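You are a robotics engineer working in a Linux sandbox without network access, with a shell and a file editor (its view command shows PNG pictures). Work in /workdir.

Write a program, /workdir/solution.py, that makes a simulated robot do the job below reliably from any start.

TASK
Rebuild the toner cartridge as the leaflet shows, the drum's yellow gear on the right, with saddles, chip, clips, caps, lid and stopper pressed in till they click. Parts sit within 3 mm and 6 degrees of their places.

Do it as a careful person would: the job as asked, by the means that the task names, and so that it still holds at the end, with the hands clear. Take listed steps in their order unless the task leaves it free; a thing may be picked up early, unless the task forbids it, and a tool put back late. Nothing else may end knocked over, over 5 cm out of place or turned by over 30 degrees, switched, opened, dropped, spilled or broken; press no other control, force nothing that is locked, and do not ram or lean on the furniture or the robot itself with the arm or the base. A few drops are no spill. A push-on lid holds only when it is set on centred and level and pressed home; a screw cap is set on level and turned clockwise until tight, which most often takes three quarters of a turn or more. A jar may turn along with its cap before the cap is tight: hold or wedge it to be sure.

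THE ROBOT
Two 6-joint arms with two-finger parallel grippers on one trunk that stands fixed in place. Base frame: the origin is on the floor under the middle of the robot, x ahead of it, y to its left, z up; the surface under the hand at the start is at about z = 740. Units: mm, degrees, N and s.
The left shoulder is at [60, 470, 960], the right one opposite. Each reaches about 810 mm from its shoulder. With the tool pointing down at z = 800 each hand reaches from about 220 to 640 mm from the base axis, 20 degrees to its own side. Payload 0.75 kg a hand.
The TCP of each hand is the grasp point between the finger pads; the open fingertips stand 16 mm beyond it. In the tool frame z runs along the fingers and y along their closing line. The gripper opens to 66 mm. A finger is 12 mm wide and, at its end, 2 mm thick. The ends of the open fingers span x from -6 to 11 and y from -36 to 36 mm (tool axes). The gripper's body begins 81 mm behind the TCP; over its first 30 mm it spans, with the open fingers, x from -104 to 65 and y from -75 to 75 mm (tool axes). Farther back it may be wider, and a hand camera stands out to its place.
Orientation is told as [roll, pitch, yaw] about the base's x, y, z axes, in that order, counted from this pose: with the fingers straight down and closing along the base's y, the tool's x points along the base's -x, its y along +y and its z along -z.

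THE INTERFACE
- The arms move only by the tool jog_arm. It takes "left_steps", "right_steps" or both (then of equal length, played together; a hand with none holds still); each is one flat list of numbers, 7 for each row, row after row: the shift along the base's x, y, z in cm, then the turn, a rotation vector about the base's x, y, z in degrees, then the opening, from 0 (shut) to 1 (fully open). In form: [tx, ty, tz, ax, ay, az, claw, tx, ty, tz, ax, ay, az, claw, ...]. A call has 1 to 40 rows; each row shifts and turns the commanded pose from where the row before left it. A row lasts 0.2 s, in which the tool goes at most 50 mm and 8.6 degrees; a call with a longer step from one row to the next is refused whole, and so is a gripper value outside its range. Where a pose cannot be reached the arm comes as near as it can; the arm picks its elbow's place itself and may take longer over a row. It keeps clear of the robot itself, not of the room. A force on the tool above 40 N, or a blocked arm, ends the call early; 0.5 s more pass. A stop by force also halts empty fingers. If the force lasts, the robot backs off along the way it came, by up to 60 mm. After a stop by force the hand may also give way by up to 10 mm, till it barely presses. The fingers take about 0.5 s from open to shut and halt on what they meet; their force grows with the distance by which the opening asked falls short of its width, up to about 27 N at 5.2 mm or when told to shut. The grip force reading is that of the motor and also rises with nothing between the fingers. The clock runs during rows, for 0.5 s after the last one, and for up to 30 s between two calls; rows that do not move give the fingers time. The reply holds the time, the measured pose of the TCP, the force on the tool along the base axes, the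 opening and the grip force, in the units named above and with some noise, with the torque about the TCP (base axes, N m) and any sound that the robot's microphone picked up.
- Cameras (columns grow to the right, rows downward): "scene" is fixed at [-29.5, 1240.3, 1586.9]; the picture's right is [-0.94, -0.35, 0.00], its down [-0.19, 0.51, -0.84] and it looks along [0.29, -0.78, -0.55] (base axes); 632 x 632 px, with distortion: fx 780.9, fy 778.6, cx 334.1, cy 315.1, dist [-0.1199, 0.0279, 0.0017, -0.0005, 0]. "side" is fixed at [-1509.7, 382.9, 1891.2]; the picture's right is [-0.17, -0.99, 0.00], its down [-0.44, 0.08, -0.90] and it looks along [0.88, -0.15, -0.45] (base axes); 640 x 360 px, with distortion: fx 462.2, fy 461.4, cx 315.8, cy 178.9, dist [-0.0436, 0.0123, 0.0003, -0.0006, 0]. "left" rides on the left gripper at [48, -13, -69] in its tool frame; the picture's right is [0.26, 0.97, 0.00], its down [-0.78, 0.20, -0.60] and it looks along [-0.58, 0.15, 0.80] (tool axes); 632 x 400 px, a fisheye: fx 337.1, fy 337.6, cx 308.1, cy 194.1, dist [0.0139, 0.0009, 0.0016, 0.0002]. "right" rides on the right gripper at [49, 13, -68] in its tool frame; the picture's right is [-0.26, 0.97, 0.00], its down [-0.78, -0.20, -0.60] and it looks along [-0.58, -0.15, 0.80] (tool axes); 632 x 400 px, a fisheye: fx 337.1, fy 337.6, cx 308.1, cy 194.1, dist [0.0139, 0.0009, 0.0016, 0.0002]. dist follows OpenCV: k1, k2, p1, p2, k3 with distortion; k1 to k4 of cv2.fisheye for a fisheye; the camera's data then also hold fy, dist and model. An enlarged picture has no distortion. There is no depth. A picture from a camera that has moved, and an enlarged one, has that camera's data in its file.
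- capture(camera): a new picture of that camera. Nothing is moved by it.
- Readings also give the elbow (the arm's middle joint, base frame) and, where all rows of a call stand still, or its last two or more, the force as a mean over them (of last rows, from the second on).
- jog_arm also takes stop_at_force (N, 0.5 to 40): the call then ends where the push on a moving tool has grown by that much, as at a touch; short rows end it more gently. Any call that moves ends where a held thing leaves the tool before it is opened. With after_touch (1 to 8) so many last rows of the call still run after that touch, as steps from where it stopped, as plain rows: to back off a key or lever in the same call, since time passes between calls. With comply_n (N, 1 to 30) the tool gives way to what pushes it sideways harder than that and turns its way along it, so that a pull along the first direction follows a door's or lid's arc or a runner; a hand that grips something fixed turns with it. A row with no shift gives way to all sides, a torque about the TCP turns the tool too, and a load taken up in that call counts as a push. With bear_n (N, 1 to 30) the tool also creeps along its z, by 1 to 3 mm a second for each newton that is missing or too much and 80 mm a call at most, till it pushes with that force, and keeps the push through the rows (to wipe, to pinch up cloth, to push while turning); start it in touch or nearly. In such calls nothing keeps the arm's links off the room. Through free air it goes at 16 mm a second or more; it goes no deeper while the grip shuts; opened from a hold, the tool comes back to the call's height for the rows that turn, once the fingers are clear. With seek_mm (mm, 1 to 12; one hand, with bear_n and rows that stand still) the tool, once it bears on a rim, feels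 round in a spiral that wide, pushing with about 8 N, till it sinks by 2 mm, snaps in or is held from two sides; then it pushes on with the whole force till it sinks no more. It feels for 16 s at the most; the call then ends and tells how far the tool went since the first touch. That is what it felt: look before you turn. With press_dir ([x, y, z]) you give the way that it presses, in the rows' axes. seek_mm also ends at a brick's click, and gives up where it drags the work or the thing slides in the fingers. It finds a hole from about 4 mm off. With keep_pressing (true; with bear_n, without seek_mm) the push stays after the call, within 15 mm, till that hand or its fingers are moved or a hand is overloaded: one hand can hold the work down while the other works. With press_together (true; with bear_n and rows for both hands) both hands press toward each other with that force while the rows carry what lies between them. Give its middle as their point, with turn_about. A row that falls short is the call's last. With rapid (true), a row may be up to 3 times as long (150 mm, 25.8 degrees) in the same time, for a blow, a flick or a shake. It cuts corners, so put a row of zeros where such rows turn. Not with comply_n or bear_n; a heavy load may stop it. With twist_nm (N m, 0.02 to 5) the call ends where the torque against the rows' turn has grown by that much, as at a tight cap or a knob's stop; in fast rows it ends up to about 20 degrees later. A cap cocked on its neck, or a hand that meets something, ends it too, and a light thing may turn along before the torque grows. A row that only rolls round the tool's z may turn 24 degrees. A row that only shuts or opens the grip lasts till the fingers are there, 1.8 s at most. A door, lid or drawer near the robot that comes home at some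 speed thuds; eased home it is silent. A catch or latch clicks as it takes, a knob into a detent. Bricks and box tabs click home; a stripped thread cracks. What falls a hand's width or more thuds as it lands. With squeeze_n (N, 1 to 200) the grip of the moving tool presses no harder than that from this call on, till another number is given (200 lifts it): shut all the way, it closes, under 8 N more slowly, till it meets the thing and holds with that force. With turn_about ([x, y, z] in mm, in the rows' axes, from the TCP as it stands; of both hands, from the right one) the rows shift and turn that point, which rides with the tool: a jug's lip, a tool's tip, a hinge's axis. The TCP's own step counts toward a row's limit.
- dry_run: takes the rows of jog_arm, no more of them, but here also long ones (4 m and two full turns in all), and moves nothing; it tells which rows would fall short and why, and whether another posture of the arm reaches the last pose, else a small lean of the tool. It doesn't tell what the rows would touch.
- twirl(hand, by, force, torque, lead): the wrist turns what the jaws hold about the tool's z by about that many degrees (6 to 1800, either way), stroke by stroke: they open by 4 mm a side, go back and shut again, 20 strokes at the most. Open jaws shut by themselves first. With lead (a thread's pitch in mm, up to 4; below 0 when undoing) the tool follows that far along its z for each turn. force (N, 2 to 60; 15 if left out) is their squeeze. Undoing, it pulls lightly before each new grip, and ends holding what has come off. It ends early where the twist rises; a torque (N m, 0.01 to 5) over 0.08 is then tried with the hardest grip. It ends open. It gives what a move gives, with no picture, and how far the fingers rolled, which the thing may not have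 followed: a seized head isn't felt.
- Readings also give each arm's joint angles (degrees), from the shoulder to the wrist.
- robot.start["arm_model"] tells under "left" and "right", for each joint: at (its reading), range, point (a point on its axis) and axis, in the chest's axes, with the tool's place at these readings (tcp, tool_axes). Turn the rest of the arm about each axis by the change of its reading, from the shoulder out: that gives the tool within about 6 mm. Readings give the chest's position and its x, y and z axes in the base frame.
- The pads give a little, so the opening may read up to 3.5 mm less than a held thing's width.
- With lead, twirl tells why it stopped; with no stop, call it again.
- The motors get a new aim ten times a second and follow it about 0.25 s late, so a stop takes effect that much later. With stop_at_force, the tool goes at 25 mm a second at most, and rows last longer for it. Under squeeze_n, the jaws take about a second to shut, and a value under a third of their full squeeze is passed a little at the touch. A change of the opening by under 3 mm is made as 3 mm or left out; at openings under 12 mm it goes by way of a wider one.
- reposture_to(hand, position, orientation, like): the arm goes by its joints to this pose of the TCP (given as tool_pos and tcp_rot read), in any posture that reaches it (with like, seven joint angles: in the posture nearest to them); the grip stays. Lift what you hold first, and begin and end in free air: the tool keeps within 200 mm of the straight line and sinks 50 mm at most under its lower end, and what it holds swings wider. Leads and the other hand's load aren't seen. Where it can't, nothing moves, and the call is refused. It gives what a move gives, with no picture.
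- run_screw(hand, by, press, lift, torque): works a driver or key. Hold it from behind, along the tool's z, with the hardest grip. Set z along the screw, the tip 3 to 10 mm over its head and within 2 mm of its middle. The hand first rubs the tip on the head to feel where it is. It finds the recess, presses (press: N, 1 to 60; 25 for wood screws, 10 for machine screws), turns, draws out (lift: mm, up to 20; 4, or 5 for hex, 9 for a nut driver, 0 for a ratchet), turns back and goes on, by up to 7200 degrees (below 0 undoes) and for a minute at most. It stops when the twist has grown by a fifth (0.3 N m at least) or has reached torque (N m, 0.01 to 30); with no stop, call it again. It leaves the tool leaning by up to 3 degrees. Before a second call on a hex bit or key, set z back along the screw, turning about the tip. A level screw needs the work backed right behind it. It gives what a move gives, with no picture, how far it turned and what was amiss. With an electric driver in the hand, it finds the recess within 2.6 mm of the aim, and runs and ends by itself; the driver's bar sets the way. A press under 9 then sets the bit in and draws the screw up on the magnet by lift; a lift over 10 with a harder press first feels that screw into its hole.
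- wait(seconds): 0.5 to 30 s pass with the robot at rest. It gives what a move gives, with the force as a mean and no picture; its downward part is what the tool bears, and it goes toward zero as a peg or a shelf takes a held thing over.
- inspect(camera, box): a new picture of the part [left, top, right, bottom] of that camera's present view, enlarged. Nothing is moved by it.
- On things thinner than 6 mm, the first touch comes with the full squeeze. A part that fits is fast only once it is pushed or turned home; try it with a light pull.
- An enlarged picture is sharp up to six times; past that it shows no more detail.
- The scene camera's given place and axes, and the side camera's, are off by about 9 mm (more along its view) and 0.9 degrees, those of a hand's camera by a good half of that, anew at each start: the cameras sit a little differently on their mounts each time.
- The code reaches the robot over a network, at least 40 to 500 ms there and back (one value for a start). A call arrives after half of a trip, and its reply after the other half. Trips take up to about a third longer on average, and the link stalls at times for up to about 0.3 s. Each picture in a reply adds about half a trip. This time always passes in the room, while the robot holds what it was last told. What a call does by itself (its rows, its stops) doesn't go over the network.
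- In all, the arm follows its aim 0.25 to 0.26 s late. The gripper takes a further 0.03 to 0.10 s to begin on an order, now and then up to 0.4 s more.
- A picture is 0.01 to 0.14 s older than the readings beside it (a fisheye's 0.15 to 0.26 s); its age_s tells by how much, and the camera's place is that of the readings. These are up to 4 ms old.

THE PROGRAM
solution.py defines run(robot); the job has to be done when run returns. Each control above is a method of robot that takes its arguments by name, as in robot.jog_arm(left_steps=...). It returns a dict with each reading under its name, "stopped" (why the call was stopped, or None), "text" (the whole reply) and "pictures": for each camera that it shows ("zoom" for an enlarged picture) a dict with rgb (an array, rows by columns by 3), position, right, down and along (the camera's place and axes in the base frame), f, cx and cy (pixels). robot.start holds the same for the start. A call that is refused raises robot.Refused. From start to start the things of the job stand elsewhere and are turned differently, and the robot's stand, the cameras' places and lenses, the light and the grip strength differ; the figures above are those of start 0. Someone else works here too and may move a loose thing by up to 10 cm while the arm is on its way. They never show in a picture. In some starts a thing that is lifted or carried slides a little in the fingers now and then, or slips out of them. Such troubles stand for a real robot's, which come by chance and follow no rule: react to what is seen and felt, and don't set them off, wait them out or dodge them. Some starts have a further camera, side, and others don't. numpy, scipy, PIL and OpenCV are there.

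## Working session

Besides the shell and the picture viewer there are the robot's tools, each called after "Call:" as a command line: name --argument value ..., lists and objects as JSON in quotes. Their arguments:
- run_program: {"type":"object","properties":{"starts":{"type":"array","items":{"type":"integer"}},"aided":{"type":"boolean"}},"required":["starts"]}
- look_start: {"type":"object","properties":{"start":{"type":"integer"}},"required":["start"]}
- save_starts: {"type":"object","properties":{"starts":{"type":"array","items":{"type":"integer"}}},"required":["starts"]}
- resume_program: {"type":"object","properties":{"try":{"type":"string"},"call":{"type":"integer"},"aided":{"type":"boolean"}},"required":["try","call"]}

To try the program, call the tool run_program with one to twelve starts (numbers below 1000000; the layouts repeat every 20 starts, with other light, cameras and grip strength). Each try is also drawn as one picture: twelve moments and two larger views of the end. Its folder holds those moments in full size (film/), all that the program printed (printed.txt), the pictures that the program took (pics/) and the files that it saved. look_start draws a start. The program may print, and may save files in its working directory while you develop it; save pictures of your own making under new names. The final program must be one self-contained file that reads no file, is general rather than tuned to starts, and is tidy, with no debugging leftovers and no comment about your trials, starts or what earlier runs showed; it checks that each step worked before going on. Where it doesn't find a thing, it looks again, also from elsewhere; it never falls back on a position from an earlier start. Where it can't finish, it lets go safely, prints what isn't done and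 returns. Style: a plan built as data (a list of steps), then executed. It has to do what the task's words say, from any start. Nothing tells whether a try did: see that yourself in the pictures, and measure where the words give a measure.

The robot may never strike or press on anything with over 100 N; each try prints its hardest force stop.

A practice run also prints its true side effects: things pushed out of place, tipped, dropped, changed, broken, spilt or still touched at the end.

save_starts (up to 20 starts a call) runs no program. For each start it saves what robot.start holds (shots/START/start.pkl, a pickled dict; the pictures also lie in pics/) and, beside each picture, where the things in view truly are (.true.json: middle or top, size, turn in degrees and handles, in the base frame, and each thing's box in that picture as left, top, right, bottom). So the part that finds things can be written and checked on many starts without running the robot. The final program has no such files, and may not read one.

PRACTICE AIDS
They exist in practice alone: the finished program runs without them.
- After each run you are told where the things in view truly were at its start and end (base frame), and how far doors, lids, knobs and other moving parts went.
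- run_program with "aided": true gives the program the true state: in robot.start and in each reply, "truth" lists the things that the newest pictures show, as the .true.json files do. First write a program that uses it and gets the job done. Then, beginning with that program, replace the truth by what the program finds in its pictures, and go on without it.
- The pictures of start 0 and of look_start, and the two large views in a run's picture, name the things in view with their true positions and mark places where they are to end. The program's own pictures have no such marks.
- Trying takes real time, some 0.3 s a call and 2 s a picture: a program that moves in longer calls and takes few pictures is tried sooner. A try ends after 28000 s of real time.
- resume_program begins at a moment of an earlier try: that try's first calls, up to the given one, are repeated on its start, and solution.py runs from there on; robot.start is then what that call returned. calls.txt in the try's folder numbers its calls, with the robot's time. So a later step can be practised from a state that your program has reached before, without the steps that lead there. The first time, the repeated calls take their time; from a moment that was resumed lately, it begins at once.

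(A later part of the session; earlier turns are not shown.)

```bash
cd /workdir; sed -n 620,1120p dev/final.py
```

```text
def shrunk(image, times):
    return cv2.resize(image, None, fx=1 / times, fy=1 / times, interpolation=cv2.INTER_AREA)


def pixels(lens, local):
    """Where points given in a camera's frame show in its picture."""
    scale = 1 / np.maximum(local[:, 2], 1e-3)
    if lens.get('model') == 'fisheye':
        radius = np.hypot(local[:, 0], local[:, 1]) + 1e-9
        angle = np.arctan2(radius, local[:, 2])
        scale = angle * np.polyval(np.r_[lens['dist'][::-1], 1], angle ** 2) / radius
    return local[:, :2] * scale[:, None] * [lens['f'], lens.get('fy', lens['f'])] + [lens['cx'], lens['cy']]


class View:
    """A camera at a pose, and the bodies that stand in its view."""

    def __init__(self, lens, camera, screens):
        self.lens, self.camera, self.screens = lens, camera, screens
        self.size = np.array(lens['rgb'].shape[1::-1])

    @property
    def eye(self):
        return self.camera[:3, 3]

    def project(self, points):
        return pixels(self.lens, apply(inv(self.camera), np.atleast_2d(points)))

    def scale(self, point):
        """Pixels to a millimetre at that point."""
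        return np.linalg.norm(np.diff(self.project([point, point + self.camera[:3, 0]]), axis=0))

    def sees(self, points, subject=None):
        uv = self.project(points)
        seen = ((uv > 3) & (uv < self.size - 4)).all(1)
        for solid, pose, margin in self.screens:
            centre = apply(pose, solid.middle)
            if solid is not subject and seen.any() and in_line(self.eye, points[seen], centre, solid.radius + margin):
                back = inv(pose)
                seen[seen] = ~solid.hides(apply(back, self.eye), apply(back, points[seen]), margin)
        return seen


class Shot(View):
    """A view and its picture."""

    @cached_property
    def image(self):
        return cv2.GaussianBlur(np.sqrt(self.lens['rgb'].astype('f4') / 255 + 0.01), (0, 0), 0.8)

    def edges(self, solid, pose, most):
        """The solid's edge points and directions that this picture should show, in the solid's frame."""
        points, along = solid.outline(apply(inv(pose), self.eye), most)
        seen = self.sees(apply(pose, points), solid)
        return points[seen], along[seen]

    def place(self, points, along, pose):
        """Pixels and normals in the picture of such edge points."""
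        uv = self.project(apply(pose, points))
        return uv, unit(self.project(apply(pose, points + 0.05 * along)) - uv) @ [[0, 1], [-1, 0]]

    def offsets(self, uv, normals, reach):
        """How far along each normal the nearest clear edge lies, and how clear it is."""
        steps = np.arange(-reach - 1, reach + 2)
        profile = 0
        for aside in (-2, 0, 2):
            xy = ((uv + aside * normals @ [[0, 1], [-1, 0]])[:, None] + steps[:, None] * normals[:, None]).astype('f4')
            profile = profile + cv2.remap(self.image, xy, None, cv2.INTER_LINEAR, borderMode=cv2.BORDER_REPLICATE) / 3
        slope = np.linalg.norm(profile[:, 2:] - profile[:, :-2], axis=2)
        before, here, after = slope[:, :-2], slope[:, 1:-1], slope[:, 2:]
        score = (here >= before) * (here > after) * (here > 0.012) * np.sqrt(here) * np.exp(-1.4 * (steps[2:-2] / reach) ** 2)
        best = np.arange(len(uv)), score.argmax(1)
        a, b, c = before[best], here[best], after[best]
        fine = np.clip(0.5 * (a - c) / np.minimum(a - 2 * b + c, -1e-9), -0.5, 0.5)
        return steps[2:-2][best[1]] + fine, (score[best] > 0) * b / (b + 0.036)

    def edge_maps(self, step):
        """Blurred maps, shrunk by step, of the edges that face each of eight directions."""
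        small = cv2.GaussianBlur(shrunk(self.image, step), (0, 0), 0.6)
        gx, gy = cv2.Sobel(small, -1, 1, 0) / 4, cv2.Sobel(small, -1, 0, 1) / 4
        maps = []
        for angle in np.arange(8) * np.pi / 8:
            c, s = np.float32(np.cos(angle)), np.float32(np.sin(angle))
            g = np.maximum(np.linalg.norm(c * gx + s * gy, axis=2) - 1.5 * np.linalg.norm(c * gy - s * gx, axis=2), 0)
            maps.append(cv2.GaussianBlur(cv2.dilate(g / (g + 0.06), np.ones((3, 3))), (0, 0), 1.0))
        return np.array(maps)

    @cached_property
    def paints(self):
        """For each paint, how likely it is at each pixel."""
        rgb, size = self.image ** 2 * 255, tuple(self.size)
        light, seen, odds = lighting(shrunk(rgb, 8)), tone(rgb), {}
        for name in PAINTS:
            off = seen - cv2.resize(tone(exposed(name, light)), size)
            off[..., 0] *= name != 'black' or off[..., 0] > 0
            odds[name] = (1 + (off @ strictness(name)) ** 2 @ np.ones(3, 'f4')) ** -4
        total = sum(odds.values())
        odds['pale'] = odds['grey'] + odds['white']
        odds['orange'] += odds['amber']
        return {name: (value / total).astype('f2') for name, value in odds.items()}

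    def colour_match(self, solid, pose, instead=None):
        """How well the picture has the solid's paints where they should be, or another paint instead of them."""
        eye = apply(inv(pose), self.eye)
        shown = np.flatnonzero((unit(eye - solid.skin) * solid.normals).sum(1) > 0.4)
        shares = []
        for paint in set(solid.paints[shown]) - {None}:
            points = solid.skin[thinned(shown[solid.paints[shown] == paint], 150)]
            points = apply(pose, points[~solid.hides(eye, points)])
            u, v = self.project(points[self.sees(points, solid)]).round().astype(int).T
            shares += [self.paints[instead or paint][v, u].mean(dtype=float)] if len(u) > 3 else []
        return np.mean(shares) if shares else 0.0


def in_line(eye, points, centre, radius):
    rays = points - eye
    share = np.clip(rays @ (centre - eye) / (rays * rays).sum(1), 0, 1)
    return np.linalg.norm(eye + rays * share[:, None] - centre, axis=1).min() < radius


def moved_about(pose, pivot, step):
    return nudge(shift(pivot), step) @ shift(-pivot) @ pose


# A solid at a guessed pose, from which it may differ by about slack (mm and degrees along the axes).
Model = namedtuple('Model', 'solid pose slack axes', defaults=(np.eye(3),))
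CAMERA_SLACK = (2, 2, 2, 0.4, 0.4, 0.4)


def edge_terms(shot, points, along, pose, reach, pivots):
    """For edge points of a posed solid: how they move across their edges with a step about each pivot, how far off
    the picture has them and how clearly, the width and the noise of that search, and their weight."""
    world = apply(pose, points)
    uv, normals = shot.place(points, along, pose)
    scale = shot.scale(world.mean(0))
    noise = 0.5 + 0.1 * scale
    span = int(np.clip(reach * scale, 2 * noise + 2, 30))
    off, clear = shot.offsets(uv, normals, span)
    pull = np.stack([((shot.project(world + 0.01 * e) - uv) * normals).sum(1) * 100 for e in np.eye(3)], 1)
    return ([np.c_[pull, np.radians(np.cross(world - pivot, pull))] for pivot in pivots],
            np.c_[off, clear, np.tile([span / 4, noise, 8 / np.sqrt(len(off))], (len(off), 1))])


def fit_all(models, shots, reach, loose=False):
    """Draw the models' edges onto those in the shots, from up to reach mm off; if loose, the cameras after the first
    may be a little off too. Returns each model's pose and the share of its edges that was found."""
    centre = apply(models[0].pose, models[0].solid.middle)
    starts = [m.pose @ shift(m.solid.middle) for m in models] + [shift(centre)] * len(shots)
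    slacks = [m.slack for m in models] + [np.array(CAMERA_SLACK) * (1 if loose and k else 1e-3) for k in range(len(shots))]
    weigh = block_diag(*[np.kron(np.eye(2), axes.T) / np.asarray(slack, float)[:, None]
                         for axes, slack in zip([m.axes for m in models] + [np.eye(3)] * len(shots), slacks)])
    places, pairs = list(starts), list(product(range(len(models)), range(len(shots))))
    cameras = [len(models) + [tuple(other.eye) for other in shots].index(tuple(shot.eye)) for shot in shots]
    for stage, share in enumerate((1, 0.8, 0.6, 0.4, 0.25, 0.15, 0.1, 0.1)):
        terms = []
        poses = {(m, k): shift(centre) @ inv(places[cameras[k]]) @ places[m] @ shift(-models[m].solid.middle) for m, k in pairs}
        if stage in (0, 4):
            edges = {(m, k): shots[k].edges(models[m].solid, poses[m, k], 900) for m, k in pairs}
        for (m, k), (points, along) in edges.items():
            if len(points) >= 20:
                pulls, rest = edge_terms(shots[k], points, along, poses[m, k], reach * share, [places[m][:3, 3], centre])
                J = np.zeros((len(points), len(places), 6))
                J[:, m], J[:, cameras[k]] = pulls[0], -pulls[1]
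                terms.append(np.c_[J.reshape(len(J), -1), rest, np.full(len(J), m)])
        if not terms:
            return [(m.pose, 0.0) for m in models]
        terms = np.concatenate(terms)
        J, (off, clear, width, noise, weight, owner) = terms[:, :-6], terms[:, -6:].T
        back = weigh @ np.ravel([step_between(place, start) for place, start in zip(places, starts)])
        step = np.zeros(len(back))
        for _ in range(5):
            w = clear * weight / noise ** 2 / (1 + ((off - J @ step) / width) ** 2) / 4
            step = np.linalg.solve((J.T * w) @ J + weigh.T @ weigh, (J.T * w) @ off + weigh.T @ back)
        places = [nudge(place, s) for place, s in zip(places, step.reshape(-1, 6))]
    found = (np.abs(off - J @ step) < noise + 0.2) * np.minimum(2 * clear, 1) * weight
    return [(place @ shift(-model.solid.middle), found[owner == m].sum() / (weight[owner == m].sum() + 1e-9))
            for m, (model, place) in enumerate(zip(models, places))]


def fit(solid, pose, shots, slack, reach):
    return fit_all([Model(solid, pose, slack)], shots, reach)[0]


def distance(solid, a, b):
    """How far apart a solid's corners are, on average, at two poses."""
    return np.linalg.norm(apply(a - b, solid.corners), axis=1).mean()


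def best_fit(model, guesses, shots, reach):
    """The best of the fits from the model's own pose and from other guesses: by the share and the number of the edges
    that were found, by the colours, and by how near it stays to the model's pose."""
    def merit(pose, found):
        shown = sum(len(shot.edges(model.solid, pose, 900)[0]) for shot in shots)
        colours = np.mean([shot.colour_match(model.solid, pose) for shot in shots])
        return found + 0.1 * np.log(shown + 1) + 0.25 * colours - min(0.012 * distance(model.solid, pose, model.pose), 0.08)

    fits = [fit_all([model._replace(pose=pose)], shots, reach)[0] for pose in [model.pose, *guesses]]
    return max(fits, key=lambda result: merit(*result)) if len(fits) > 1 else fits[0]


def slide(solid, guesses, shot, reach, normal=Z):
    """Shift each guessed pose by up to reach mm in a plane to where its edges match best; the best come first."""
    shown, _ = shot.edges(solid, guesses[0], 100)
    scale = min(shot.scale(apply(guesses[0], shown.mean(0) if len(shown) else solid.middle)), 30)
    step = max(2, round(scale * (2.0 if solid.radius > 50 else 0.8)))
    span = int(np.ceil(reach * scale / step))
    maps = shot.edge_maps(step)
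    windows = np.lib.stride_tricks.sliding_window_view(
        np.pad(maps, ((0, 0), (span, span), (span, span)), constant_values=0.15), (2 * span + 1,) * 2, (1, 2))
    results = []
    for pose in guesses:
        points, along = shot.edges(solid, pose, 150 + int(solid.radius))
        if len(points) >= 20:
            uv, normals = shot.place(points, along, pose)
            facing = np.round(np.arctan2(normals[:, 1], normals[:, 0]) / (np.pi / 8)).astype(int) % 8
            u, v = np.minimum(uv // step, np.array(maps.shape[:0:-1]) - 1).astype(int).T
            match = windows[facing, v, u].mean(0)
            wanted = (np.array(np.unravel_index(match.argmax(), match.shape))[::-1] - span) * step
            centre = apply(pose, points.mean(0))
            pull = (shot.project(centre + np.eye(3)) - shot.project(centre)).T
            results.append((match.max(), shift(np.linalg.solve(np.r_[pull, [normal]], np.r_[wanted, 0])) @ pose))
    return [pose for _, pose in sorted(results, key=lambda result: -result[0])]


CELL, CORNER, CELLS = 2.5, np.array([150, -600.0]), (256, 480)


def table_cells(height):
    return np.c_[np.indices(CELLS).reshape(2, -1).T * CELL + CORNER, np.full(np.prod(CELLS), height)]


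def chart(shots, height, paints, known=()):
    """The table from above, at a height: how likely each paint is in each cell, the known bodies left out."""
    cells = table_cells(height)
    sums, weights = np.zeros((len(paints), *CELLS), 'f4'), np.full(CELLS, 1e-6, 'f4')
    for shot in shots:
        free = np.ones(shot.size[::-1], 'f4')
        for solid, pose, _ in known:
            uv = shot.project(apply(pose, solid.probes))
            u, v = uv[((uv >= 0) & (uv < shot.size)).all(1)].astype(int).T
            free[v, u] = 0
        free = cv2.erode(free, np.ones((7, 7)))
        coarse = cells.reshape(*CELLS, 3)[2::4, 2::4]
        seen = shot.sees(coarse.reshape(-1, 3)).reshape(coarse.shape[:2]).astype('u1')
        nearness = (300 / np.linalg.norm(coarse - shot.eye, axis=2)) ** 6
        weight = (cv2.erode(seen, np.ones((3, 3))) * nearness).repeat(4, 0).repeat(4, 1)
        uv = shot.project(cells).reshape(*CELLS, 2).astype('f4')
        sums += np.array([cv2.remap(shot.paints[name] * free, uv, None, cv2.INTER_LINEAR) for name in paints]) * weight
        weights += weight
    return dict(zip(paints, sums / (weights + 0.01)))


def table_edge(shots):
    """The x along which the pictures change most: the table's front edge."""
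    xs = np.arange(178, 340, 2.0)
    points = np.array([(x, y, TABLE) for x in xs for y in range(-440, 441, 8)])
    change, count = 0, 1e-6
    for shot in shots:
        sides = (shot.project(points + X * d).reshape(len(xs), -1, 2).astype('f4') for d in (-4, 4))
        before, behind = (cv2.remap(shot.image, uv, None, cv2.INTER_LINEAR) for uv in sides)
        seen = shot.sees(points).reshape(len(xs), -1)
        change += (seen * np.minimum(np.linalg.norm(before - behind, axis=2), 0.15)).sum(1)
        count += seen.sum(1)
    return xs[np.argmax(change / count)]


def sightings(solid, rest, shots, count, known=(), allowed=True):
    """The poses at which the shots look most like this solid in this rest, with their scores."""
    eye = apply(inv(rest), Z * 1e4)
    top = np.flatnonzero(((solid.normals @ rest[2, :3]) > 0.6) & solid.paints.astype(bool))
    top = top[~solid.hides(eye, solid.skin[top])]
    points, paints = apply(rest, solid.skin[top]), solid.paints[top]
    names, areas = np.unique(paints, return_counts=True)
    shares = areas ** 0.3 / (areas ** 0.3).sum()
    samples = [(name, p[:2], share / min(area, 40)) for name, area, share in zip(names, areas, shares)
               for p in points[paints == name][np.random.default_rng(0).permutation(area)[:40]]]
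    half = np.abs(apply(rest, solid.corners)[:, :2]).max(0) + 9
    samples += [(names[areas.argmax()], half * (s, k)[::order], -1 / 40)
                for s in np.linspace(-1, 1, 10) for k in (-1, 1) for order in (1, -1)]
    pad = int(np.linalg.norm(half) / CELL) + 2
    maps = {name: np.pad(m, pad) for name, m in chart(shots, points[:, 2].mean() - 2, names, known).items()}
    best, yaws = np.full(CELLS, -1.0, 'f4'), np.zeros(CELLS)
    for yaw in np.arange(0, 360, np.clip(400 / solid.radius, 3, 45)):
        score, R = np.zeros(CELLS, 'f4'), turn(Z * yaw)[:2, :2]
        for name, point, weight in samples:
            i, j = (R @ point / CELL).round().astype(int) + pad
            score += np.float32(weight) * maps[name][i:i + CELLS[0], j:j + CELLS[1]]
        yaws[score > best] = yaw
        best = np.maximum(best, score)
    found, best = [], np.where(allowed, best, -1)
    for _ in range(count):
        i, j = np.unravel_index(best.argmax(), CELLS)
        found.append((best[i, j], shift(*(CORNER + CELL * np.array([i, j])), 0) @ turn(Z * yaws[i, j]) @ rest))
        cv2.circle(best, (int(j), int(i)), int(min(half.max(), 40) / CELL), -1, -1)
    return found


# ---------------------------------------------------------------- moving about and looking

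FURNITURE = _, PLATFORM, _ = [Body(Solid([piece], 200), np.eye(4)) for piece in (
    box(150, 1000, -1000, 1000, 600, TABLE), box(-400, 168, -700, 700, 600, 840), box(765, 1000, -1000, 1000, 600, 1000))]
UNKNOWN = Body(Solid([prism(1, -400, 400, [(560, TABLE), (800, TABLE), (800, 990), (620, 990)]),
                      box(100, 800, -700, 700, TABLE, TABLE + 42)], 200), np.eye(4))
FOOTPRINT = Solid([box(-132, 132, -61, 58.5, 0, 47), box(-86, -54, -77, -61, 0, 47)], 20)
DOWN = turn(Y * 180)
SHOULDER = np.eye(6)[1]


def grid_over(middle, half_x, half_y):
    return middle + np.array([(x * half_x, y * half_y, 0) for x in (-1, 0, 1) for y in (-1, 0, 1)])


def bounds(solid, pose, margin=0.0):
    return apply(pose, list(product(*zip(solid.low - margin, solid.high + margin))))


class Rig:
    """Both arms among the things on the table."""

    def __init__(self, robot, parts):
        self.robot, self.sounds = robot, []
        self.arms = [Arm(robot, hand, self.sounds) for hand in ('left', 'right')]
        self.arms[0].twin, self.arms[1].twin = self.arms[::-1]
        self.shell, self.parts = Part('shell'), parts
        self.rack, self.background = Part('rack'), [UNKNOWN]
        self.edge = self.covered = self.place = None
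        self.random = np.random.default_rng(0)

    def latched(self, part=None):
        """Whether the fitted parts that click, and this one, have all been heard to, and none to come out since."""
        due = sum(other.push > 0 and (other.fitted or other is part) for other in self.parts)
        return self.sounds.count('snap') - self.sounds.count('pop') >= due

    def things(self, but=()):
        """The bodies of all that has been found, held things too. What is fitted counts as part of the shell."""
        for arm in self.arms:
            if arm.held:
                arm.held.pose = arm.tool @ inv(arm.grasp)
        return [p.body for p in [self.shell, self.rack, *self.parts] if p.pose is not None and not p.fitted and p not in but]

    def obstacles(self, but=()):
        return FURNITURE + self.background + self.things(but)

    def clear(self, arm, path, margin, obstacles, gap):
        """Whether the arm, with what it holds, keeps that far from the obstacles and its twin along a path of joint angles."""
        other = arm.twin
        around = obstacles + [b._replace(margin=b.margin + 25) for b in other.bodies(other.angles, other.gap)]
        for q in path[::4] + path:
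            links, load = arm.bodies(q, gap), arm.load(q)
            if touches(load, links[3:]) or touches(links + load, around, margin):
                return False
        return True

    def route(self, arm, goal):
        """A path of joint angles through free air to a tool pose, or None. It may rise from the shoulder at first and fall at
        last, past what is already close at that end. If it can, it stays high above the table."""
        def not_close_at(q):
            return [body for body in around if not touches(arm.bodies(q, arm.gap) + arm.load(q), [body], 7)]

        def free(path, obstacles, floor):
            beyond = [q for q in path if np.abs(q - start).max() > 2.5]
            return min(map(arm.lowest, path)) > floor and self.clear(arm, beyond, 7, obstacles, max(arm.gap, arm.opening))

        start, end, around = arm.angles, arm.solve(goal), self.obstacles([arm.held])
        first, last = not_close_at(start), not_close_at(end)
        floors = min(arm.lowest(start) - 5, arm.lowest(end) - 5, TABLE + 80), TABLE
        for floor, (rise, fall) in product(floors, ((0, 0), (6, 6), (0, 12), (12, 0), (12, 12), (22, 22), (35, 0), (35, 35))):
            up, over = start - SHOULDER * rise, end - SHOULDER * fall
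            legs = [(a, b, near) for a, b, near in ((start, up, first), (up, over, around), (over, end, last)) if (a != b).any()]
            if min(up[1], over[1]) > LOWEST[1] - 5 and all(free(arm.sweep(a, b, 18), near, floor) for a, b, near in legs):
                return [q for a, b, _ in legs for q in arm.sweep(a, b, 20 if arm.held else 32)] or [end]

    def travel(self, arm, goal):
        path = self.route(arm, goal)
        if path is None and not self.parked(arm.twin):
            self.park(arm.twin)
            path = self.route(arm, goal)
        if path is None:
            raise Trouble('there is no free way for the %s arm' % arm.hand)
        arm.follow(path)

    def look_from(self, arm, goal):
        """Take an empty hand to a viewpoint, and its fingers out of the view."""
        self.travel(arm, goal)
        if arm.opening < FULL_GAP:
            arm.grip(FULL_GAP)

    def parking(self, arm):
        return shift(300, -450 * arm.side, 960) @ DOWN

    def parked(self, arm):
        return np.linalg.norm(step_between(arm.tool, self.parking(arm))) < 40

    def park(self, arm):
        if not self.parked(arm):
            up, goal = arm.angles - SHOULDER * 15, self.parking(arm)
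            arm.follow(self.route(arm, goal) or arm.sweep(arm.angles, up) + arm.sweep(up, arm.solve(goal)))

    def screens(self, arm, tool, gap, but):
        """What may stand in the view of an arm's camera."""
        other = arm.twin
        others = [b._replace(margin=b.margin * 1.5 + 1) for b in other.bodies(other.angles, other.gap)]
        return fingers(tool, gap, 0.25 if arm.held else 1.5) + others + [b._replace(margin=0.7) for b in self.things(but)]

    def shoot(self, arm, points=None, but=()):
        """A picture from an arm's camera, enlarged to take in the points if there are any; but: what is looked at."""
        camera = arm.tool @ arm.mount
        if points is None:
            reply = self.robot.capture(camera=arm.hand)
        else:
            size = np.array(arm.lens['rgb'].shape[1::-1])
            uv = np.clip(pixels(arm.lens, apply(inv(camera), points)), 0, size)
            least = max(105, 60 * arm.lens['f'] / np.linalg.norm(np.mean(points, 0) - camera[:3, 3]))
            half = np.minimum(max(np.ptp(uv, axis=0).max(), least), size) / 2
            middle = np.clip((uv.min(0) + uv.max(0)) / 2, half, size - half)
            frame = [int(v) for v in (*(middle - half), *(middle + half))]
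            reply = self.robot.inspect(camera=arm.hand, box=frame)
        self.sounds += clicks_in(reply)
        return Shot(reply['pictures'][arm.hand if points is None else 'zoom'], camera, self.screens(arm, arm.tool, arm.gap, but))

    def close_ups(self, arm, part):
        """Shots that show a part large: each end in view of a long one, all of a small one in that hand."""
        if not part.kind.long:
            return [self.shoot(arm, bounds(part.solid, part.pose, 8))] if arm.held else []
        return [self.shoot(arm, grid_over(end, 25, 25)) for end in apply(part.pose, part.ends)
                if self.share_seen(arm, arm.tool, arm.gap, end[None], [part, self.shell])]

    def viewpoints(self, arm, target, distances, leans):
        """Tool poses within reach whose camera has the target in front of it, with their strain."""
        ray = apply(arm.mount @ turn(X * 11), Z) - arm.mount[:3, 3]
        spins = about(Z, 20) @ turn(X * 180) @ upright(ray) @ shift(-arm.mount[:3, 3])
        poses = np.concatenate([shift(target) @ turn(Z * side) @ turn(Y * lean) @ shift(Z * distance) @ spins
                                for distance in distances for lean in leans for side in range(0, 360, 30 if lean else 360)])
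        strain = arm.strain(poses)
        return poses[strain < np.inf], strain[strain < np.inf]

    def share_seen(self, arm, tool, gap, points, but):
        return View(arm.lens, tool @ arm.mount, self.screens(arm, tool, gap, but)).sees(points).mean()

    def face(self, arms, points, distances, leans, but=(), dislike=None, enough=0.95):
        """Bring one of the arms to where its camera sees the points; returns that arm, or None."""
        target, options = points.mean(0), []
        for arm in arms:
            poses, cost = self.viewpoints(arm, target, distances, leans)
            cost += np.abs(arm.solve(poses) - arm.angles) @ [1, 1, 1, 1, 1, 0.5] / 400
            cost += dislike(arm, poses) if dislike else 0
            options += [(c, arm, pose) for c, pose in zip(cost, poses)]
        options.sort(key=lambda option: option[0])
        for need in (enough, 0.75 * enough, 0.4 * enough):
            for _, arm, pose in options[:1000]:
                if (self.share_seen(arm, pose, FULL_GAP, points, but) >= need
                        and self.clear(arm, [arm.solve(pose)], 25, self.obstacles(), FULL_GAP)):
                    self.look_from(arm, pose)
                    return arm


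# ---------------------------------------------------------------- calibrating and finding

# The shell's pose in the frame of an arm's camera, at these joint readings.
Sight = namedtuple('Sight', 'arm reading local')
WORKTOP = np.array([(180, -580), (740, 580)])


def flat(pose):
    """The pose set level on the table."""
    return shift(*pose[:2, 3], TABLE) @ turn(Z * heading(pose[:, 0]))


def spun(pose, pivot, angle):
    return moved_about(pose, pivot, np.r_[0, 0, 0, 0, 0, angle])


def likeness(kind, shot, pose, found):
    """How like that kind a fitted thing looks, by the share of its edges that was found and by its colours."""
    unlike = shot.colour_match(kind.solid, pose, kind.unlike) if kind.unlike else 0
    return found + 0.4 * shot.colour_match(kind.solid, pose) - unlike


def matches(kind, guesses, shot, reach, most, *known):
    """Scores and poses of a thing that lies on something, fitted from the best guesses and from any known poses."""
    slack = (5, 5, 1.5, 0.3, 0.3, 3 if kind.long else 8)
    fits = [fit(kind.solid, pose, [shot], slack, 4 if kind.long else 2)
            for pose in [*known, *slide(kind.solid, guesses, shot, reach)[:most]]]
    return [(likeness(kind, shot, pose, found), pose) for pose, found in fits]


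def leaning(kind, pose, shot):
    """The score and the pose of a thing that lies about so, but with one side up on a neighbour."""
    solid, middle = kind.solid, apply(pose, kind.solid.middle)
    axes = np.array([pose[:3, 0], -pose[:3, 0]]) if kind.long else about(Z, 60)[:, :3, 0]
    guesses = [moved_about(pose, middle, np.r_[0, 0, 0, axis * angle]) for axis in axes for angle in (0, 16, 32)]
    guesses = [shift(Z * (solid.bottom(pose) - solid.bottom(guess))) @ guess for guess in guesses]
    fits = [fit(solid, guess, [shot], (5, 5, 4, 10, 10, 8), 4 if kind.long else 2)
            for guess in slide(solid, guesses, shot, 8)[:4]]
    return max(((likeness(kind, shot, *result), result[0]) for result in fits), key=lambda result: result[0], default=(0, pose))


class Senses(Rig):
    """The rig, able to learn its own errors and to find the things."""
```

```bash
cd /workdir; sed -n 1120,1600p dev/final.py
```

```text
    """The rig, able to learn its own errors and to find the things."""

    def measure_mount(self, arm):
        """Find where the camera truly sits on the hand, from the look of the fingers."""
        edges = FingerEdges(arm.gap)
        for _ in range(4):
            tool = arm.tool
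            shot = self.shoot(arm, apply(tool, edges.rows[::8, :3]))
            shot.screens = []
            ray = unit(apply(tool, edges.middle) - shot.eye)
            guesses = slide(edges, [shift(ray * d) @ tool for d in range(-15, 16, 3)], shot, 16, ray)
            seen, found = max((fit(edges, pose, [shot], (9, 9, 9, 0.4, 0.4, 0.4), 2.5) for pose in guesses[:3]),
                              key=lambda result: result[1])
            if found > 0.75:
                arm.mount = arm.seen_mount = inv(seen) @ shot.camera
                return
            self.travel(arm, shift(60, 70 * arm.side, 0) @ tool)
        raise Trouble('the %s camera does not show the fingers' % arm.hand)

    def scan(self, low, high, times):
        """Wide pictures that show each spot of this stretch of the table so many times, as far as they can."""
        def spots(pitch):
            return np.array([(low[0] + (high[0] - low[0]) * u, low[1] + (high[1] - low[1]) * v, TABLE)
                             for u in spaced(high[0] - low[0], pitch) for v in spaced(high[1] - low[1], pitch)])

        cells, options, shots = spots(30), [], []
        for arm, spot in product(self.arms, spots(130)):
            poses, strain = self.viewpoints(arm, spot, (330,), (0, 20))
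            for pose in self.random.permutation(poses[strain < 1])[:14]:
                view = View(arm.lens, pose @ arm.mount, fingers(pose, FULL_GAP, 4))
                options.append((arm, pose, view.sees(cells) & (unit(view.eye - cells)[:, 2] > 0.68)))
        wanted, chosen = np.full(len(cells), times), []
        while options and len(chosen) < 14:
            arm, pose, seen = options.pop(np.argmax([(wanted[seen] ** 2).sum() for _, _, seen in options]))
            if (wanted[seen] ** 2).sum() < max(2, len(cells) / 60):
                break
            if not touches(arm.bodies(arm.solve(pose), FULL_GAP), self.obstacles(), 20):
                wanted = np.maximum(wanted - seen, 0)
                chosen.append((arm, pose))
        for arm in self.arms:
            for pose in sorted((pose for a, pose in chosen if a is arm), key=lambda pose: arm.solve(pose)[5]):
                self.look_from(arm, pose)
                shots.append(self.shoot(arm, but=[self.shell, self.rack, *self.parts]))
            self.park(arm)
        return shots

    def shell_in(self, shot, guesses, doubt):
        """The shell's pose as one shot has it when the camera's own is doubt mm off, and how well it fits."""
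        solid = self.shell.solid
        ray = unit(apply(guesses[0], solid.middle) - shot.eye)
        spread = (-1, -0.5, 0, 0.5, 1) if doubt > 6 else (0,)
        guesses = [moved_about(pose, apply(pose, solid.middle), np.r_[ray * far / 2, ray * roll / 7] * doubt)
                   for pose in guesses for far in spread for roll in spread]
        fits = [fit(solid, pose, [shot], (20, 20, 20, 5, 5, 5), 5) for pose in slide(solid, guesses, shot, doubt + 5, ray)[:4]]
        pose, _ = max(fits, key=lambda result: result[1], default=(guesses[0], 0))
        return fit(solid, pose, [shot], (20, 20, 20, 5, 5, 5), 2.5)

    def shell_anywhere(self, arm):
        """Find the shell wherever it stands in the view of an arm's camera."""
        shell = self.shell
        _, pose = sightings(shell.solid, shell.kind.rests[0], [self.shoot(arm, but=[shell])], 1)[0]
        shot = self.shoot(arm, bounds(shell.solid, pose, 25))
        flipped = spun(pose, apply(pose, shell.solid.middle), 180)
        return max((self.shell_in(shot, [guess], 35) for guess in (pose, flipped)), key=lambda result: result[1])

    def calibrate(self):
        """Find the joints' offsets and the shell, from pictures of the shell in many postures."""
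        shell, (left, right), sights = self.shell, self.arms, []
        for arm in self.arms:
            self.park(arm)
        for arm in self.arms:
            self.measure_mount(arm)
        shell.pose = None
        shell.pose = sightings(shell.solid, shell.kind.rests[0], self.scan((330, -300), (680, 300), 1), 1)[0][1]
        for arm, wanted in ((left, 7), (right, 7), (left, 8)):
            failed = []
            while (good := sum(sight.arm is arm for sight in sights)) < wanted:
                def sameness(arm, poses):
                    postures = failed + [sight.reading for sight in sights if sight.arm is arm]
                    gaps = [np.linalg.norm((arm.solve(poses) - q) / (25, 30, 40, 45, 40, 90), axis=1) for q in postures]
                    return sum(4 * np.exp(-gap ** 2 / 3) for gap in gaps)

                leans = (0, 20, 35, 48) if good else (0, 20, 30)
                self.face([arm], apply(shell.pose, grid_over(Z * 25, 110, 45)), (240, 300), leans, [shell], sameness, 0.75)
                shot = self.shoot(arm, bounds(shell.solid, shell.pose, 10 if good > 2 else 30))
                pose, found = self.shell_in(shot, [shell.pose], (45, 30, 20, 10)[min(good, 3)]) if sights else (None, 0)
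                if found < 0.5:
                    pose, found = self.shell_anywhere(arm)
                if found < 0.5:
                    failed.append(arm.reading)
                    if len(failed) > 4:
                        raise Trouble('the %s camera cannot make out the shell' % arm.hand)
                    continue
                sights.append(Sight(arm, arm.reading, inv(shot.camera) @ pose))
                if self.solve_offsets(sights, pose) > 6:
                    raise Trouble('the shell has been moved')
            self.park(arm)

    def solve_offsets(self, sights, latest):
        """Set the joint offsets, the cameras' slight turns and the shell's pose that explain the sights best.
        Returns the worst misfit in mm."""
        def unpack(x):
            errors = {arm: (e[:6], moved_about(arm.seen_mount, FingerEdges.middle, np.r_[0, 0, 0, e[6:]]))
                      for arm, e in zip(self.arms, x[3:].reshape(2, 9))}
            return shift(x[0], x[1], TABLE) @ turn(Z * x[2]), errors

        def misfits(pose, errors):
            return np.array([step_between(pose, arm.forward(reading + errors[arm][0]) @ errors[arm][1] @ local)
                             for arm, reading, local in sights])

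        def residuals(x):
            seen = misfits(*unpack(x)) / (0.7, 0.7, 0.7, 0.25, 0.25, 0.2)
            soften = (1 + (seen ** 2).sum(1, keepdims=True) / 12) ** -0.35
            return np.r_[(seen * soften).ravel(), x[3:] / np.tile((0.6, 0.8, 0.8, 2, 2, 3, 0.2, 0.2, 0.2), 2)]

        start = np.r_[latest[:2, 3], heading(latest[:, 0]), np.ravel([np.r_[arm.offset, 0, 0, 0] for arm in self.arms])]
        self.shell.pose, errors = unpack(least_squares(residuals, start).x)
        for arm in self.arms:
            arm.aim = arm.aim + errors[arm][0] - arm.offset
            arm.offset, arm.mount = errors[arm]
        return np.linalg.norm(misfits(self.shell.pose, errors)[:, :3], axis=1).max()

    def survey(self):
        """Find the table's edge, the rack, the parts, and whatever else stands at the back."""
        shots = self.scan(*WORKTOP, 2)
        self.edge = table_edge(shots) + 6
        self.background = [UNKNOWN._replace(pose=shift(self.shell.middle[0] - 480, 0, 0))]
        _, self.rack.pose = sightings(self.rack.solid, self.rack.kind.rests[0], shots, 1)[0]
        self.rack.pose, _ = fit(self.rack.solid, self.rack.pose, shots, (8, 8, 0.1, 0.05, 0.05, 4), 10)
        for part in self.parts[::-1]:
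            if part.kind.striking:
                self.search(part, shots)
        self.covered = sum(chart(shots, TABLE, ['table', 'shade']).values()) < 0.4
        self.outline_background()
        for part in sorted(self.parts, key=lambda part: (not part.kind.long, part.solid.pieces[0].paint == 'pale')):
            if not part.kind.striking:
                self.search(part, shots)

    def outline_background(self):
        """What covers the back of the table and is no thing of the job is kept clear of, as a wall."""
        cells = table_cells(TABLE + 2)
        for solid, pose, _ in self.things():
            local = apply(inv(pose), cells)
            self.covered &= ((local < solid.low - 28) | (local > solid.high + 28)).any(1).reshape(CELLS)
        crowded = self.covered.reshape(CELLS[0] // 8, 8, -1, 4).mean((1, 3)) > 0.45
        corners = CORNER + CELL * np.argwhere(crowded[:-1] & crowded[1:]) * (8, 4)
        corners = [(x, y) for x, y in corners if x > 520 and abs(y) < 480]
        fronts = {y: max(min(x for x, beside in corners if 0 <= k * (beside - y) < 65) for k in (-1, 1)) for _, y in corners}
        pieces = [prism(1, y - 3, y + 13, [(x - 14, TABLE), (900, TABLE), (900, 990), (x + 40, 990)]) for y, x in fronts.items()]
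        self.background = [Body(Solid(pieces, 200), np.eye(4))] if pieces else []

    def search(self, part, shots):
        """Look closely at the likeliest places in these shots till the part is found there."""
        kind, part.pose = part.kind, None
        cells = table_cells(TABLE + 2).reshape(*CELLS, 3)
        allowed = (cells[..., 0] > self.edge) & (cells[..., 0] < 760) & (np.abs(cells[..., 1]) < 580)
        if self.background and not kind.striking:
            allowed &= [clearance(row, self.background) > 20 for row in cells]
        known, least, candidates, tried = self.things([self.rack]), 0.45 if kind.long else 0.08, [], []
        for rest in kind.rests[:2]:
            for score, pose in sightings(kind.solid, rest, shots, 4, known, allowed):
                merit, pose = self.laid(kind, pose, shots) if kind.long else (0, pose)
                candidates.append((score + merit, pose))
        for score, pose in sorted(candidates, key=lambda candidate: -candidate[0]):
            middle = apply(pose, kind.solid.middle)
            if score > least and len(tried) < 6 and all(np.linalg.norm(middle - other) > 12 for other in tried):
                tried.append(middle)
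                part.pose = pose
                if self.examine(part):
                    return True
                part.pose = None
        return False

    def examine(self, part):
        """Look closely at where the part should lie, and from other sides while it is in doubt how; whether it is there."""
        long, sides = part.kind.long, []

        def side(arm, poses):
            return unit((poses @ arm.mount)[..., :2, 3] - part.middle[:2])

        def sameness(arm, poses):
            return sum(3 * (side(arm, poses) @ other) ** 2 for other in sides)

        for _ in range(2):
            arm = self.face(self.arms, bounds(part.solid, part.pose, 2 if long else 12), (260, 320) if long else (170, 210),
                            (0, 15, 30) if long else (20, 32), [part], sameness, 0.85 if long else 0.99)
            lead = arm and self.recognise(part, self.shoot(arm, bounds(part.solid, part.pose, 20), [part]))
            if lead is None:
                break
            sides.append(side(arm, arm.tool))
            if lead > 0.06:
                break
        part.sure = bool(sides)
        return part.sure

    def recognise(self, part, shot):
        """Fit the part to a shot in the way of lying that fits best. Returns its lead over any other, or None.
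        A way that looks the same all round has but one guess, so it is tried again where the best fit has the part."""
        def fitted(likely, guesses, most, *known):
            return [(score + likely, score, shift(Z * apply(guesses[0] - pose, solid.middle)[2]) @ pose)
                    for score, pose in matches(kind, guesses, shot, 14, most, *known)]

        def best():
            return max(results, key=lambda result: result[0], default=(0, 0, part.pose))

        kind, solid = part.kind, part.solid
        if kind.long:
            ways = [(0, [spun(part.pose, part.middle, half + angle) for angle in (0, -3, 3)]) for half in (0, 180)]
        else:
            spot = shift(*part.middle[:2], solid.bottom(part.pose) - TABLE)
            ways = [(0.1 * (k < 2), spot @ kind.turnings(rest, 140 / solid.radius)) for k, rest in enumerate(kind.rests)]
        results = [result for way in ways for result in fitted(*way, 1 if kind.long else 4)]
        for likely, guesses in ways:
            if len(guesses) == 1:
                results += fitted(likely, guesses, 0, shift(*apply(best()[2] - guesses[0], solid.middle)[:2], 0) @ guesses[0])
        rank, score, pose = best()
        lead = rank - max((other for other, _, rival in results if not kind.alike(pose, rival)), default=0)
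        if 0.3 < score < 0.75 and (tilted := leaning(kind, pose, shot))[0] > 0.9:
            score, pose = tilted
        if score > (0.62 if kind.long else 0.72):
            part.pose = pose
            return lead

    def last_look(self, part, arm):
        """Fit the part, lying as it did, to a shot from the hand that is about to take it."""
        shot = self.shoot(arm, bounds(part.solid, part.pose, 14))
        step = 2 if part.kind.long else 7
        guesses = [spun(part.pose, part.middle, angle) for angle in (0, -step, step)]
        score, pose = max(matches(part.kind, guesses, shot, 9, 3, part.pose),
                          key=lambda result: result[0] - 0.015 * distance(part.solid, result[1], part.pose))
        if score < 0.6:
            raise Trouble('the %s is not where it was' % part.name)
        part.pose = pose

    def share_on_rack(self, pose):
        """How much of a roller's length is over the rack."""
        local = apply(inv(self.rack.pose) @ pose, np.outer(np.linspace(-110, 110, 11), X))
        return (np.abs(local[:, :2]) < (87, 106)).all(1).mean()

    def settled(self, kind, pose):
        """How a thing is likeliest to lie when it has come down from this pose."""
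        rest = kind.rests[int(kind.rolls and self.share_on_rack(pose) > 0)]
        return shift(*apply(pose, kind.solid.middle)[:2], 0) @ turn(Z * heading(pose[:, 0])) @ rest

    def laid(self, kind, pose, shots):
        """Fit a long part to wide shots; returns how likely it is to lie so, and its pose.
        A roller is likeliest to lie on the rack, else on the table, or it leans from the one to the other."""
        pose, found = fit(kind.solid, pose, shots, (8, 8, 0.1, 0.05, 0.05, 3), 8)
        share = kind.rolls and self.share_on_rack(pose)
        if 0 < share < 0.5:
            pose, found = fit(kind.solid, pose, shots, (8, 8, 6, 3, 3, 3), 8)
            return found, pose
        supported = abs(self.settled(kind, pose)[2, 3] - pose[2, 3]) < RACK / 2
        return found + supported * (0.2 if share else 0.1), pose

    def locate(self, part):
        """Find a part again: where it was, round about there, then all over the table."""
        stretches, reach = [WORKTOP], 110 + part.solid.radius
        if part.pose is not None:
            stretches.insert(0, np.clip(part.middle[:2] + [[-reach], [reach]], *WORKTOP))
        if part.pose is None or not self.examine(part):
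            if not any(self.search(part, self.scan(*stretch, 2)) for stretch in stretches):
                raise Trouble('the %s is nowhere to be seen' % part.name)
        self.outline_background()

    def find_shell(self):
        """Take a close look at the shell where it should stand or, failing that, where wide pictures suggest.
        Returns the arm that looked."""
        shell = self.shell
        for attempt in range(3):
            if attempt:
                shell.pose = sightings(shell.solid, shell.kind.rests[0], self.scan((250, -330), (680, 330), 1), 1)[0][1]
            shell.pose = flat(shell.pose)
            leans = (0, 15, 30) if attempt else (0, 15)
            arm = self.face(self.arms, apply(shell.pose, grid_over(Z * 25, 120, 55)), (260, 320), leans, [shell])
            if arm:
                pose, found = (self.shell_anywhere(arm) if attempt else
                               self.shell_in(self.shoot(arm, bounds(shell.solid, shell.pose, 20)), [shell.pose], 10))
                if found > 0.5:
                    shell.pose, shell.sure = flat(pose), True
                    return arm
        raise Trouble('the shell is nowhere to be seen')

    def catch_up(self):
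        """Find whatever may not be where it was last seen."""
        if not self.shell.sure:
            self.find_shell()
        for part in self.parts:
            if not part.sure and not part.fitted:
                self.locate(part)


# ---------------------------------------------------------------- choosing how to take a thing and where to leave it

PLAY, BACK, LIFT = 7.0, 45.0, 50.0
TRANSFER_COST = 1.5

Grasps = namedtuple('Grasps', 'poses tips widths costs')
# An arm takes a thing at one pose and leaves it at another; grasp is the tool's pose in the thing's frame.
Transfer = namedtuple('Transfer', 'arm grasp width start end final')


@cache
def grasps_of(kind):
    """All the ways to hold a kind of thing: poses and fingertip corners by symmetry and grasp."""
    poses, widths, costs = [], [], []
    angles = 7.5 * (np.arange(-6, 7) if kind.long else np.arange(48))
    depths, thing = ((0, 0.5), (2, 0.25), (4.5, 0.05), (8, 0)), [Body(kind.solid, np.eye(4))]
    for (middle, closing, width), angle, (depth, shallow) in product(kind.grips, angles, depths):
        tip = shift(middle) @ turn(Z * 90 * closing[0]) @ turn(Y * (180 + angle)) @ shift(Z * depth)
        for pose in tip @ TWICE @ shift(-3, 0, -16):
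            if (depth > 2 or not kind.long) and not touches(fingers(pose @ shift(Z * 1.2), width + 1), thing):
                poses.append(pose)
                widths.append(width)
                costs.append(shallow + (middle[0] / 70) ** 2 + 0.2 * (width != kind.grips[0][2]))
    corners = np.array([[(x, k * (width + PLAY) / 2, 16, 1) for x in (-1.8, 7.8) for k in (-1, 1)] for width in widths])
    poses = kind.same[:, None] @ np.array(poses)
    return Grasps(poses, poses[..., :3, :] @ corners.transpose(0, 2, 1), widths, np.array(costs))


def cramped(arm, tool, gap):
    """Whether the robot would hold the hand back from that pose, to keep it off its own platform."""
    return touches(arm.bodies(arm.solve(tool), gap), [PLATFORM], 20)


class Stand:
    """A pose at which a thing may be taken or left, and what each hold (an arm and a grasp) costs there."""

    def __init__(self, arms, kind, pose, around, tight=False, detour=0.0):
        self.arms, self.pose, self.around, self.tight = arms, pose, around, tight
        self.grasps, self.checked = grasps_of(kind), set()
        up = pose[2, :3]
        lean = np.degrees(np.arccos(np.clip(-self.grasps.poses[..., :3, 2] @ up, -1, 1)))
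        usable = (lean < 56) & ((up @ self.grasps.tips).min(-1) + pose[2, 3] > TABLE + 1.2)
        tools = pose @ self.grasps.poses[usable]
        glance = np.degrees(np.arccos(np.clip(tools[:, 2, :3] @ (0.47, 0, -0.88), -1, 1)))
        awkward = (1.0 if tight else 0.6) * ((lean[usable] / 45) ** 2 + np.maximum(glance / 35 - 1.2, 0) ** 2)
        self.costs = np.full((len(arms), *usable.shape), np.inf, 'f4')
        for arm, costs in zip(arms, self.costs):
            strains = arm.strain(np.array([tools, shift(Z * LIFT) @ tools, tools @ shift(-Z * BACK)]))
            costs[usable] = awkward + (1, 0.2, 0.2) @ strains
        self.costs += self.grasps.costs + detour / 2000
        self.best = self.costs.min(1).ravel()

    def shun(self, transfers):
        """Make holds dear that are like those of these transfers."""
        for transfer in transfers:
            apart = np.linalg.norm((self.grasps.poses - transfer.grasp) / (1, 1, 1, 30), axis=(-2, -1)).min(0)
            self.costs[self.arms.index(transfer.arm)] += np.exp(-(apart / 0.6) ** 2)
        self.best = self.costs.min(1).ravel()

    def choice(self, hold):
        """The indices of the arm, the best symmetry and the grasp."""
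        k, g = divmod(hold, len(self.grasps.widths))
        return k, self.costs[k, :, g].argmin(), g

    def confirm(self, hold):
        """Whether the hand has room for that hold. If it has none, or little to spare, the choice is struck out or made dear."""
        choice = k, s, g = self.choice(hold)
        if choice in self.checked:
            return True
        self.checked.add(choice)
        arm, tool, width = self.arms[k], self.pose @ self.grasps.poses[s, g], self.grasps.widths[g]
        play, near = (2, 0.3) if self.tight else (PLAY, 1)
        close = shift(-Z * 1.5 * self.tight) @ tool, tool @ shift(-Z * 12), shift(Z * 12) @ tool
        far = tool @ shift(-Z * BACK), shift(Z * LIFT) @ tool

        def crowded(poses, margin):
            return any(touches(arm.bodies(arm.solve(pose), width + play), self.around, margin) for pose in poses)

        extra = np.inf if crowded(close + far, near) else 3 * crowded(far, 8)
        if extra < np.inf and self.tight:
            extra += 4 * cramped(arm, shift(-Z * 25) @ tool, width)
            extra += 0.8 * touches(fingers(tool @ shift(Z * 3), width + 4), self.around)
            extra += 0.3 * sum(touches(fingers(shift(Z * margin) @ tool, width + 6), self.around, margin) for margin in (2, 4))
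        elif extra < np.inf:
            extra += 1.2 * cramped(arm, tool, width + 12)
        self.costs[choice] += extra
        self.best[hold] = self.costs[k, :, g].min()
        return not extra

    def easiest(self):
        """The cost of the best hold."""
        while self.best.min() < np.inf:
            if self.confirm(self.best.argmin()):
                break
        return self.best.min()


def cheapest_chain(start, spots, end, direct):
    """The cost and the (stand, hold) pairs of the best way from start to end, over three spots at most."""
    table = np.array([spot.best for spot in spots])
    while True:
        onward, links = [end.best], []
        for _ in range(3 if spots else 0):
            take = table + onward[-1]
            leave = table + (take.min(1) + TRANSFER_COST)[:, None]
            onward.append(leave.min(0))
            links.append((leave, take))
        totals = start.best + np.array(onward)
        totals[0] += 0 if direct else np.inf
        stops, hold = np.unravel_index(totals.argmin(), totals.shape)
        if totals.min() == np.inf:
            return np.inf, []
        chain, visited = [(start, hold)], []
        for leave, take in links[:stops][::-1]:
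            k = leave[:, hold].argmin()
            chain += [(spots[k], hold), (spots[k], take[k].argmin())]
            hold = take[k].argmin()
            visited.append(k)
        chain.append((end, hold))
        if all(stand.confirm(hold) for stand, hold in chain[::-1]):
            return totals.min(), chain
        for k in visited:
            table[k] = spots[k].best


class Planner(Senses):
    """The rig, able to work out how a thing gets to its place."""

    def workplace(self):
        """Where the shell should stand for both arms to reach all of it, facing the robot as in the leaflet;
        as it is, if that is nearly as good. One that has to be turned round goes a little toward the arm that will do so."""
        def cost(place):
            track = self.track(place)
            ends = [self.rack, *(part for part in self.parts if part.kind.long and not part.fitted)]
            off = np.array([place[0, 3] - depth, abs(place[1, 3]) - aside, heading(place[:, 0]) + 90]) / (16, 50, 10)
            return off @ off + sum(20 if part is self.rack else 4 for part in ends if touches([part.body], track, 8))

        pose = self.shell.pose
        depth, aside = max(405, self.edge + 125), 30 * (heading(pose[:, 0]) > 0)
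        best = min((shift(depth + x, y, TABLE) @ turn(Z * -90) for x in (-10, 0, 10, 20) for y in range(-110, 111, 10)), key=cost)
        return pose if cost(pose) < cost(best) + 2 else best

    def stopover(self, place):
        """Where the shell slides on its way to a place: right there, or to where it is lifted and turned round."""
        return place if place[:, 0] @ self.shell.pose[:, 0] > 0 else spun(place, apply(place, self.shell.solid.middle), 180)

    def track(self, place):
        """The room that the shell takes on its way to a place."""
        step = step_between(self.shell.pose, self.stopover(place))
        poses = [nudge(self.shell.pose, step * share) for share in np.linspace(0, 1, 4)]
        return [Body(FOOTPRINT, pose) for pose in poses + [place]]

    def spots(self, part):
        """Poses on the free table at which a part may be put down."""
        kind, around = part.kind, self.things([part]) + self.background + self.track(self.place)
        cells = np.array([(x, y, TABLE + 3) for x in np.arange(self.edge + 28, 600, 15) for y in range(-480, 481, 15)
                          if np.hypot(x - 60, abs(y) - 470) < 680])
        room, chosen = clearance(cells, around), []
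        for k in np.argsort(-np.minimum(room, 40) + np.abs(cells[:, 1]) / 20):
            if room[k] > 28 and len(chosen) < 30 and all(np.linalg.norm(cells[k] - other) > 50 for other in chosen):
                chosen.append(cells[k])
        lying_so = [rest for rest in kind.rests[2:] if (kind.same[:, :3, :3] @ rest[2, :3] @ part.pose[2, :3]).max() > 0.95]
        rests = kind.rests[:1 if kind.long else 2] + lying_so
        poses = [shift(*cell[:2], 0) @ pose for cell in chosen for rest in rests for pose in kind.turnings(rest, 22.5)]
        return [pose for pose in poses if self.free(part, pose, around, 15)]

    def free(self, part, pose, around, margin):
        """Whether a part would lie well within the table's edge there, and clear of the things around."""
        return bounds(part.solid, pose)[:, 0].min() > self.edge + 10 and not touches([Body(part.solid, pose)], around, margin)

    def next_transfer(self, part, direct):
        """The first transfer on the best way from where a part lies to its seat, by way of the table unless direct; or None."""
        kind, shell = part.kind, self.place
        around = self.obstacles([part])
        start = Stand(self.arms, kind, part.pose, around, tight=touches([part.body], [Body(FOOTPRINT, self.shell.pose)]))
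        by_then = around if direct else FURNITURE + [Body(self.shell.solid, shell)]
        end = Stand(self.arms, kind, shift(Z * part.drop) @ shell @ part.seat, by_then, tight=True)
        for stand in (start, end):
            stand.shun(part.failed)
        cost, chain = cheapest_chain(start, [], end, direct)
        if cost > TRANSFER_COST + 1:
            ends = np.array([start.pose[:2, 3], end.pose[:2, 3]])
            spots = [Stand(self.arms, kind, pose, around, detour=np.linalg.norm(ends - pose[:2, 3], axis=1).sum())
                     for pose in self.spots(part)]
            cost, chain = cheapest_chain(start, spots, end, direct)
        return self.transfer_of(kind, chain) if chain else None

    def transfer_of(self, kind, chain):
        (start, hold), (end, _) = chain[:2]
```

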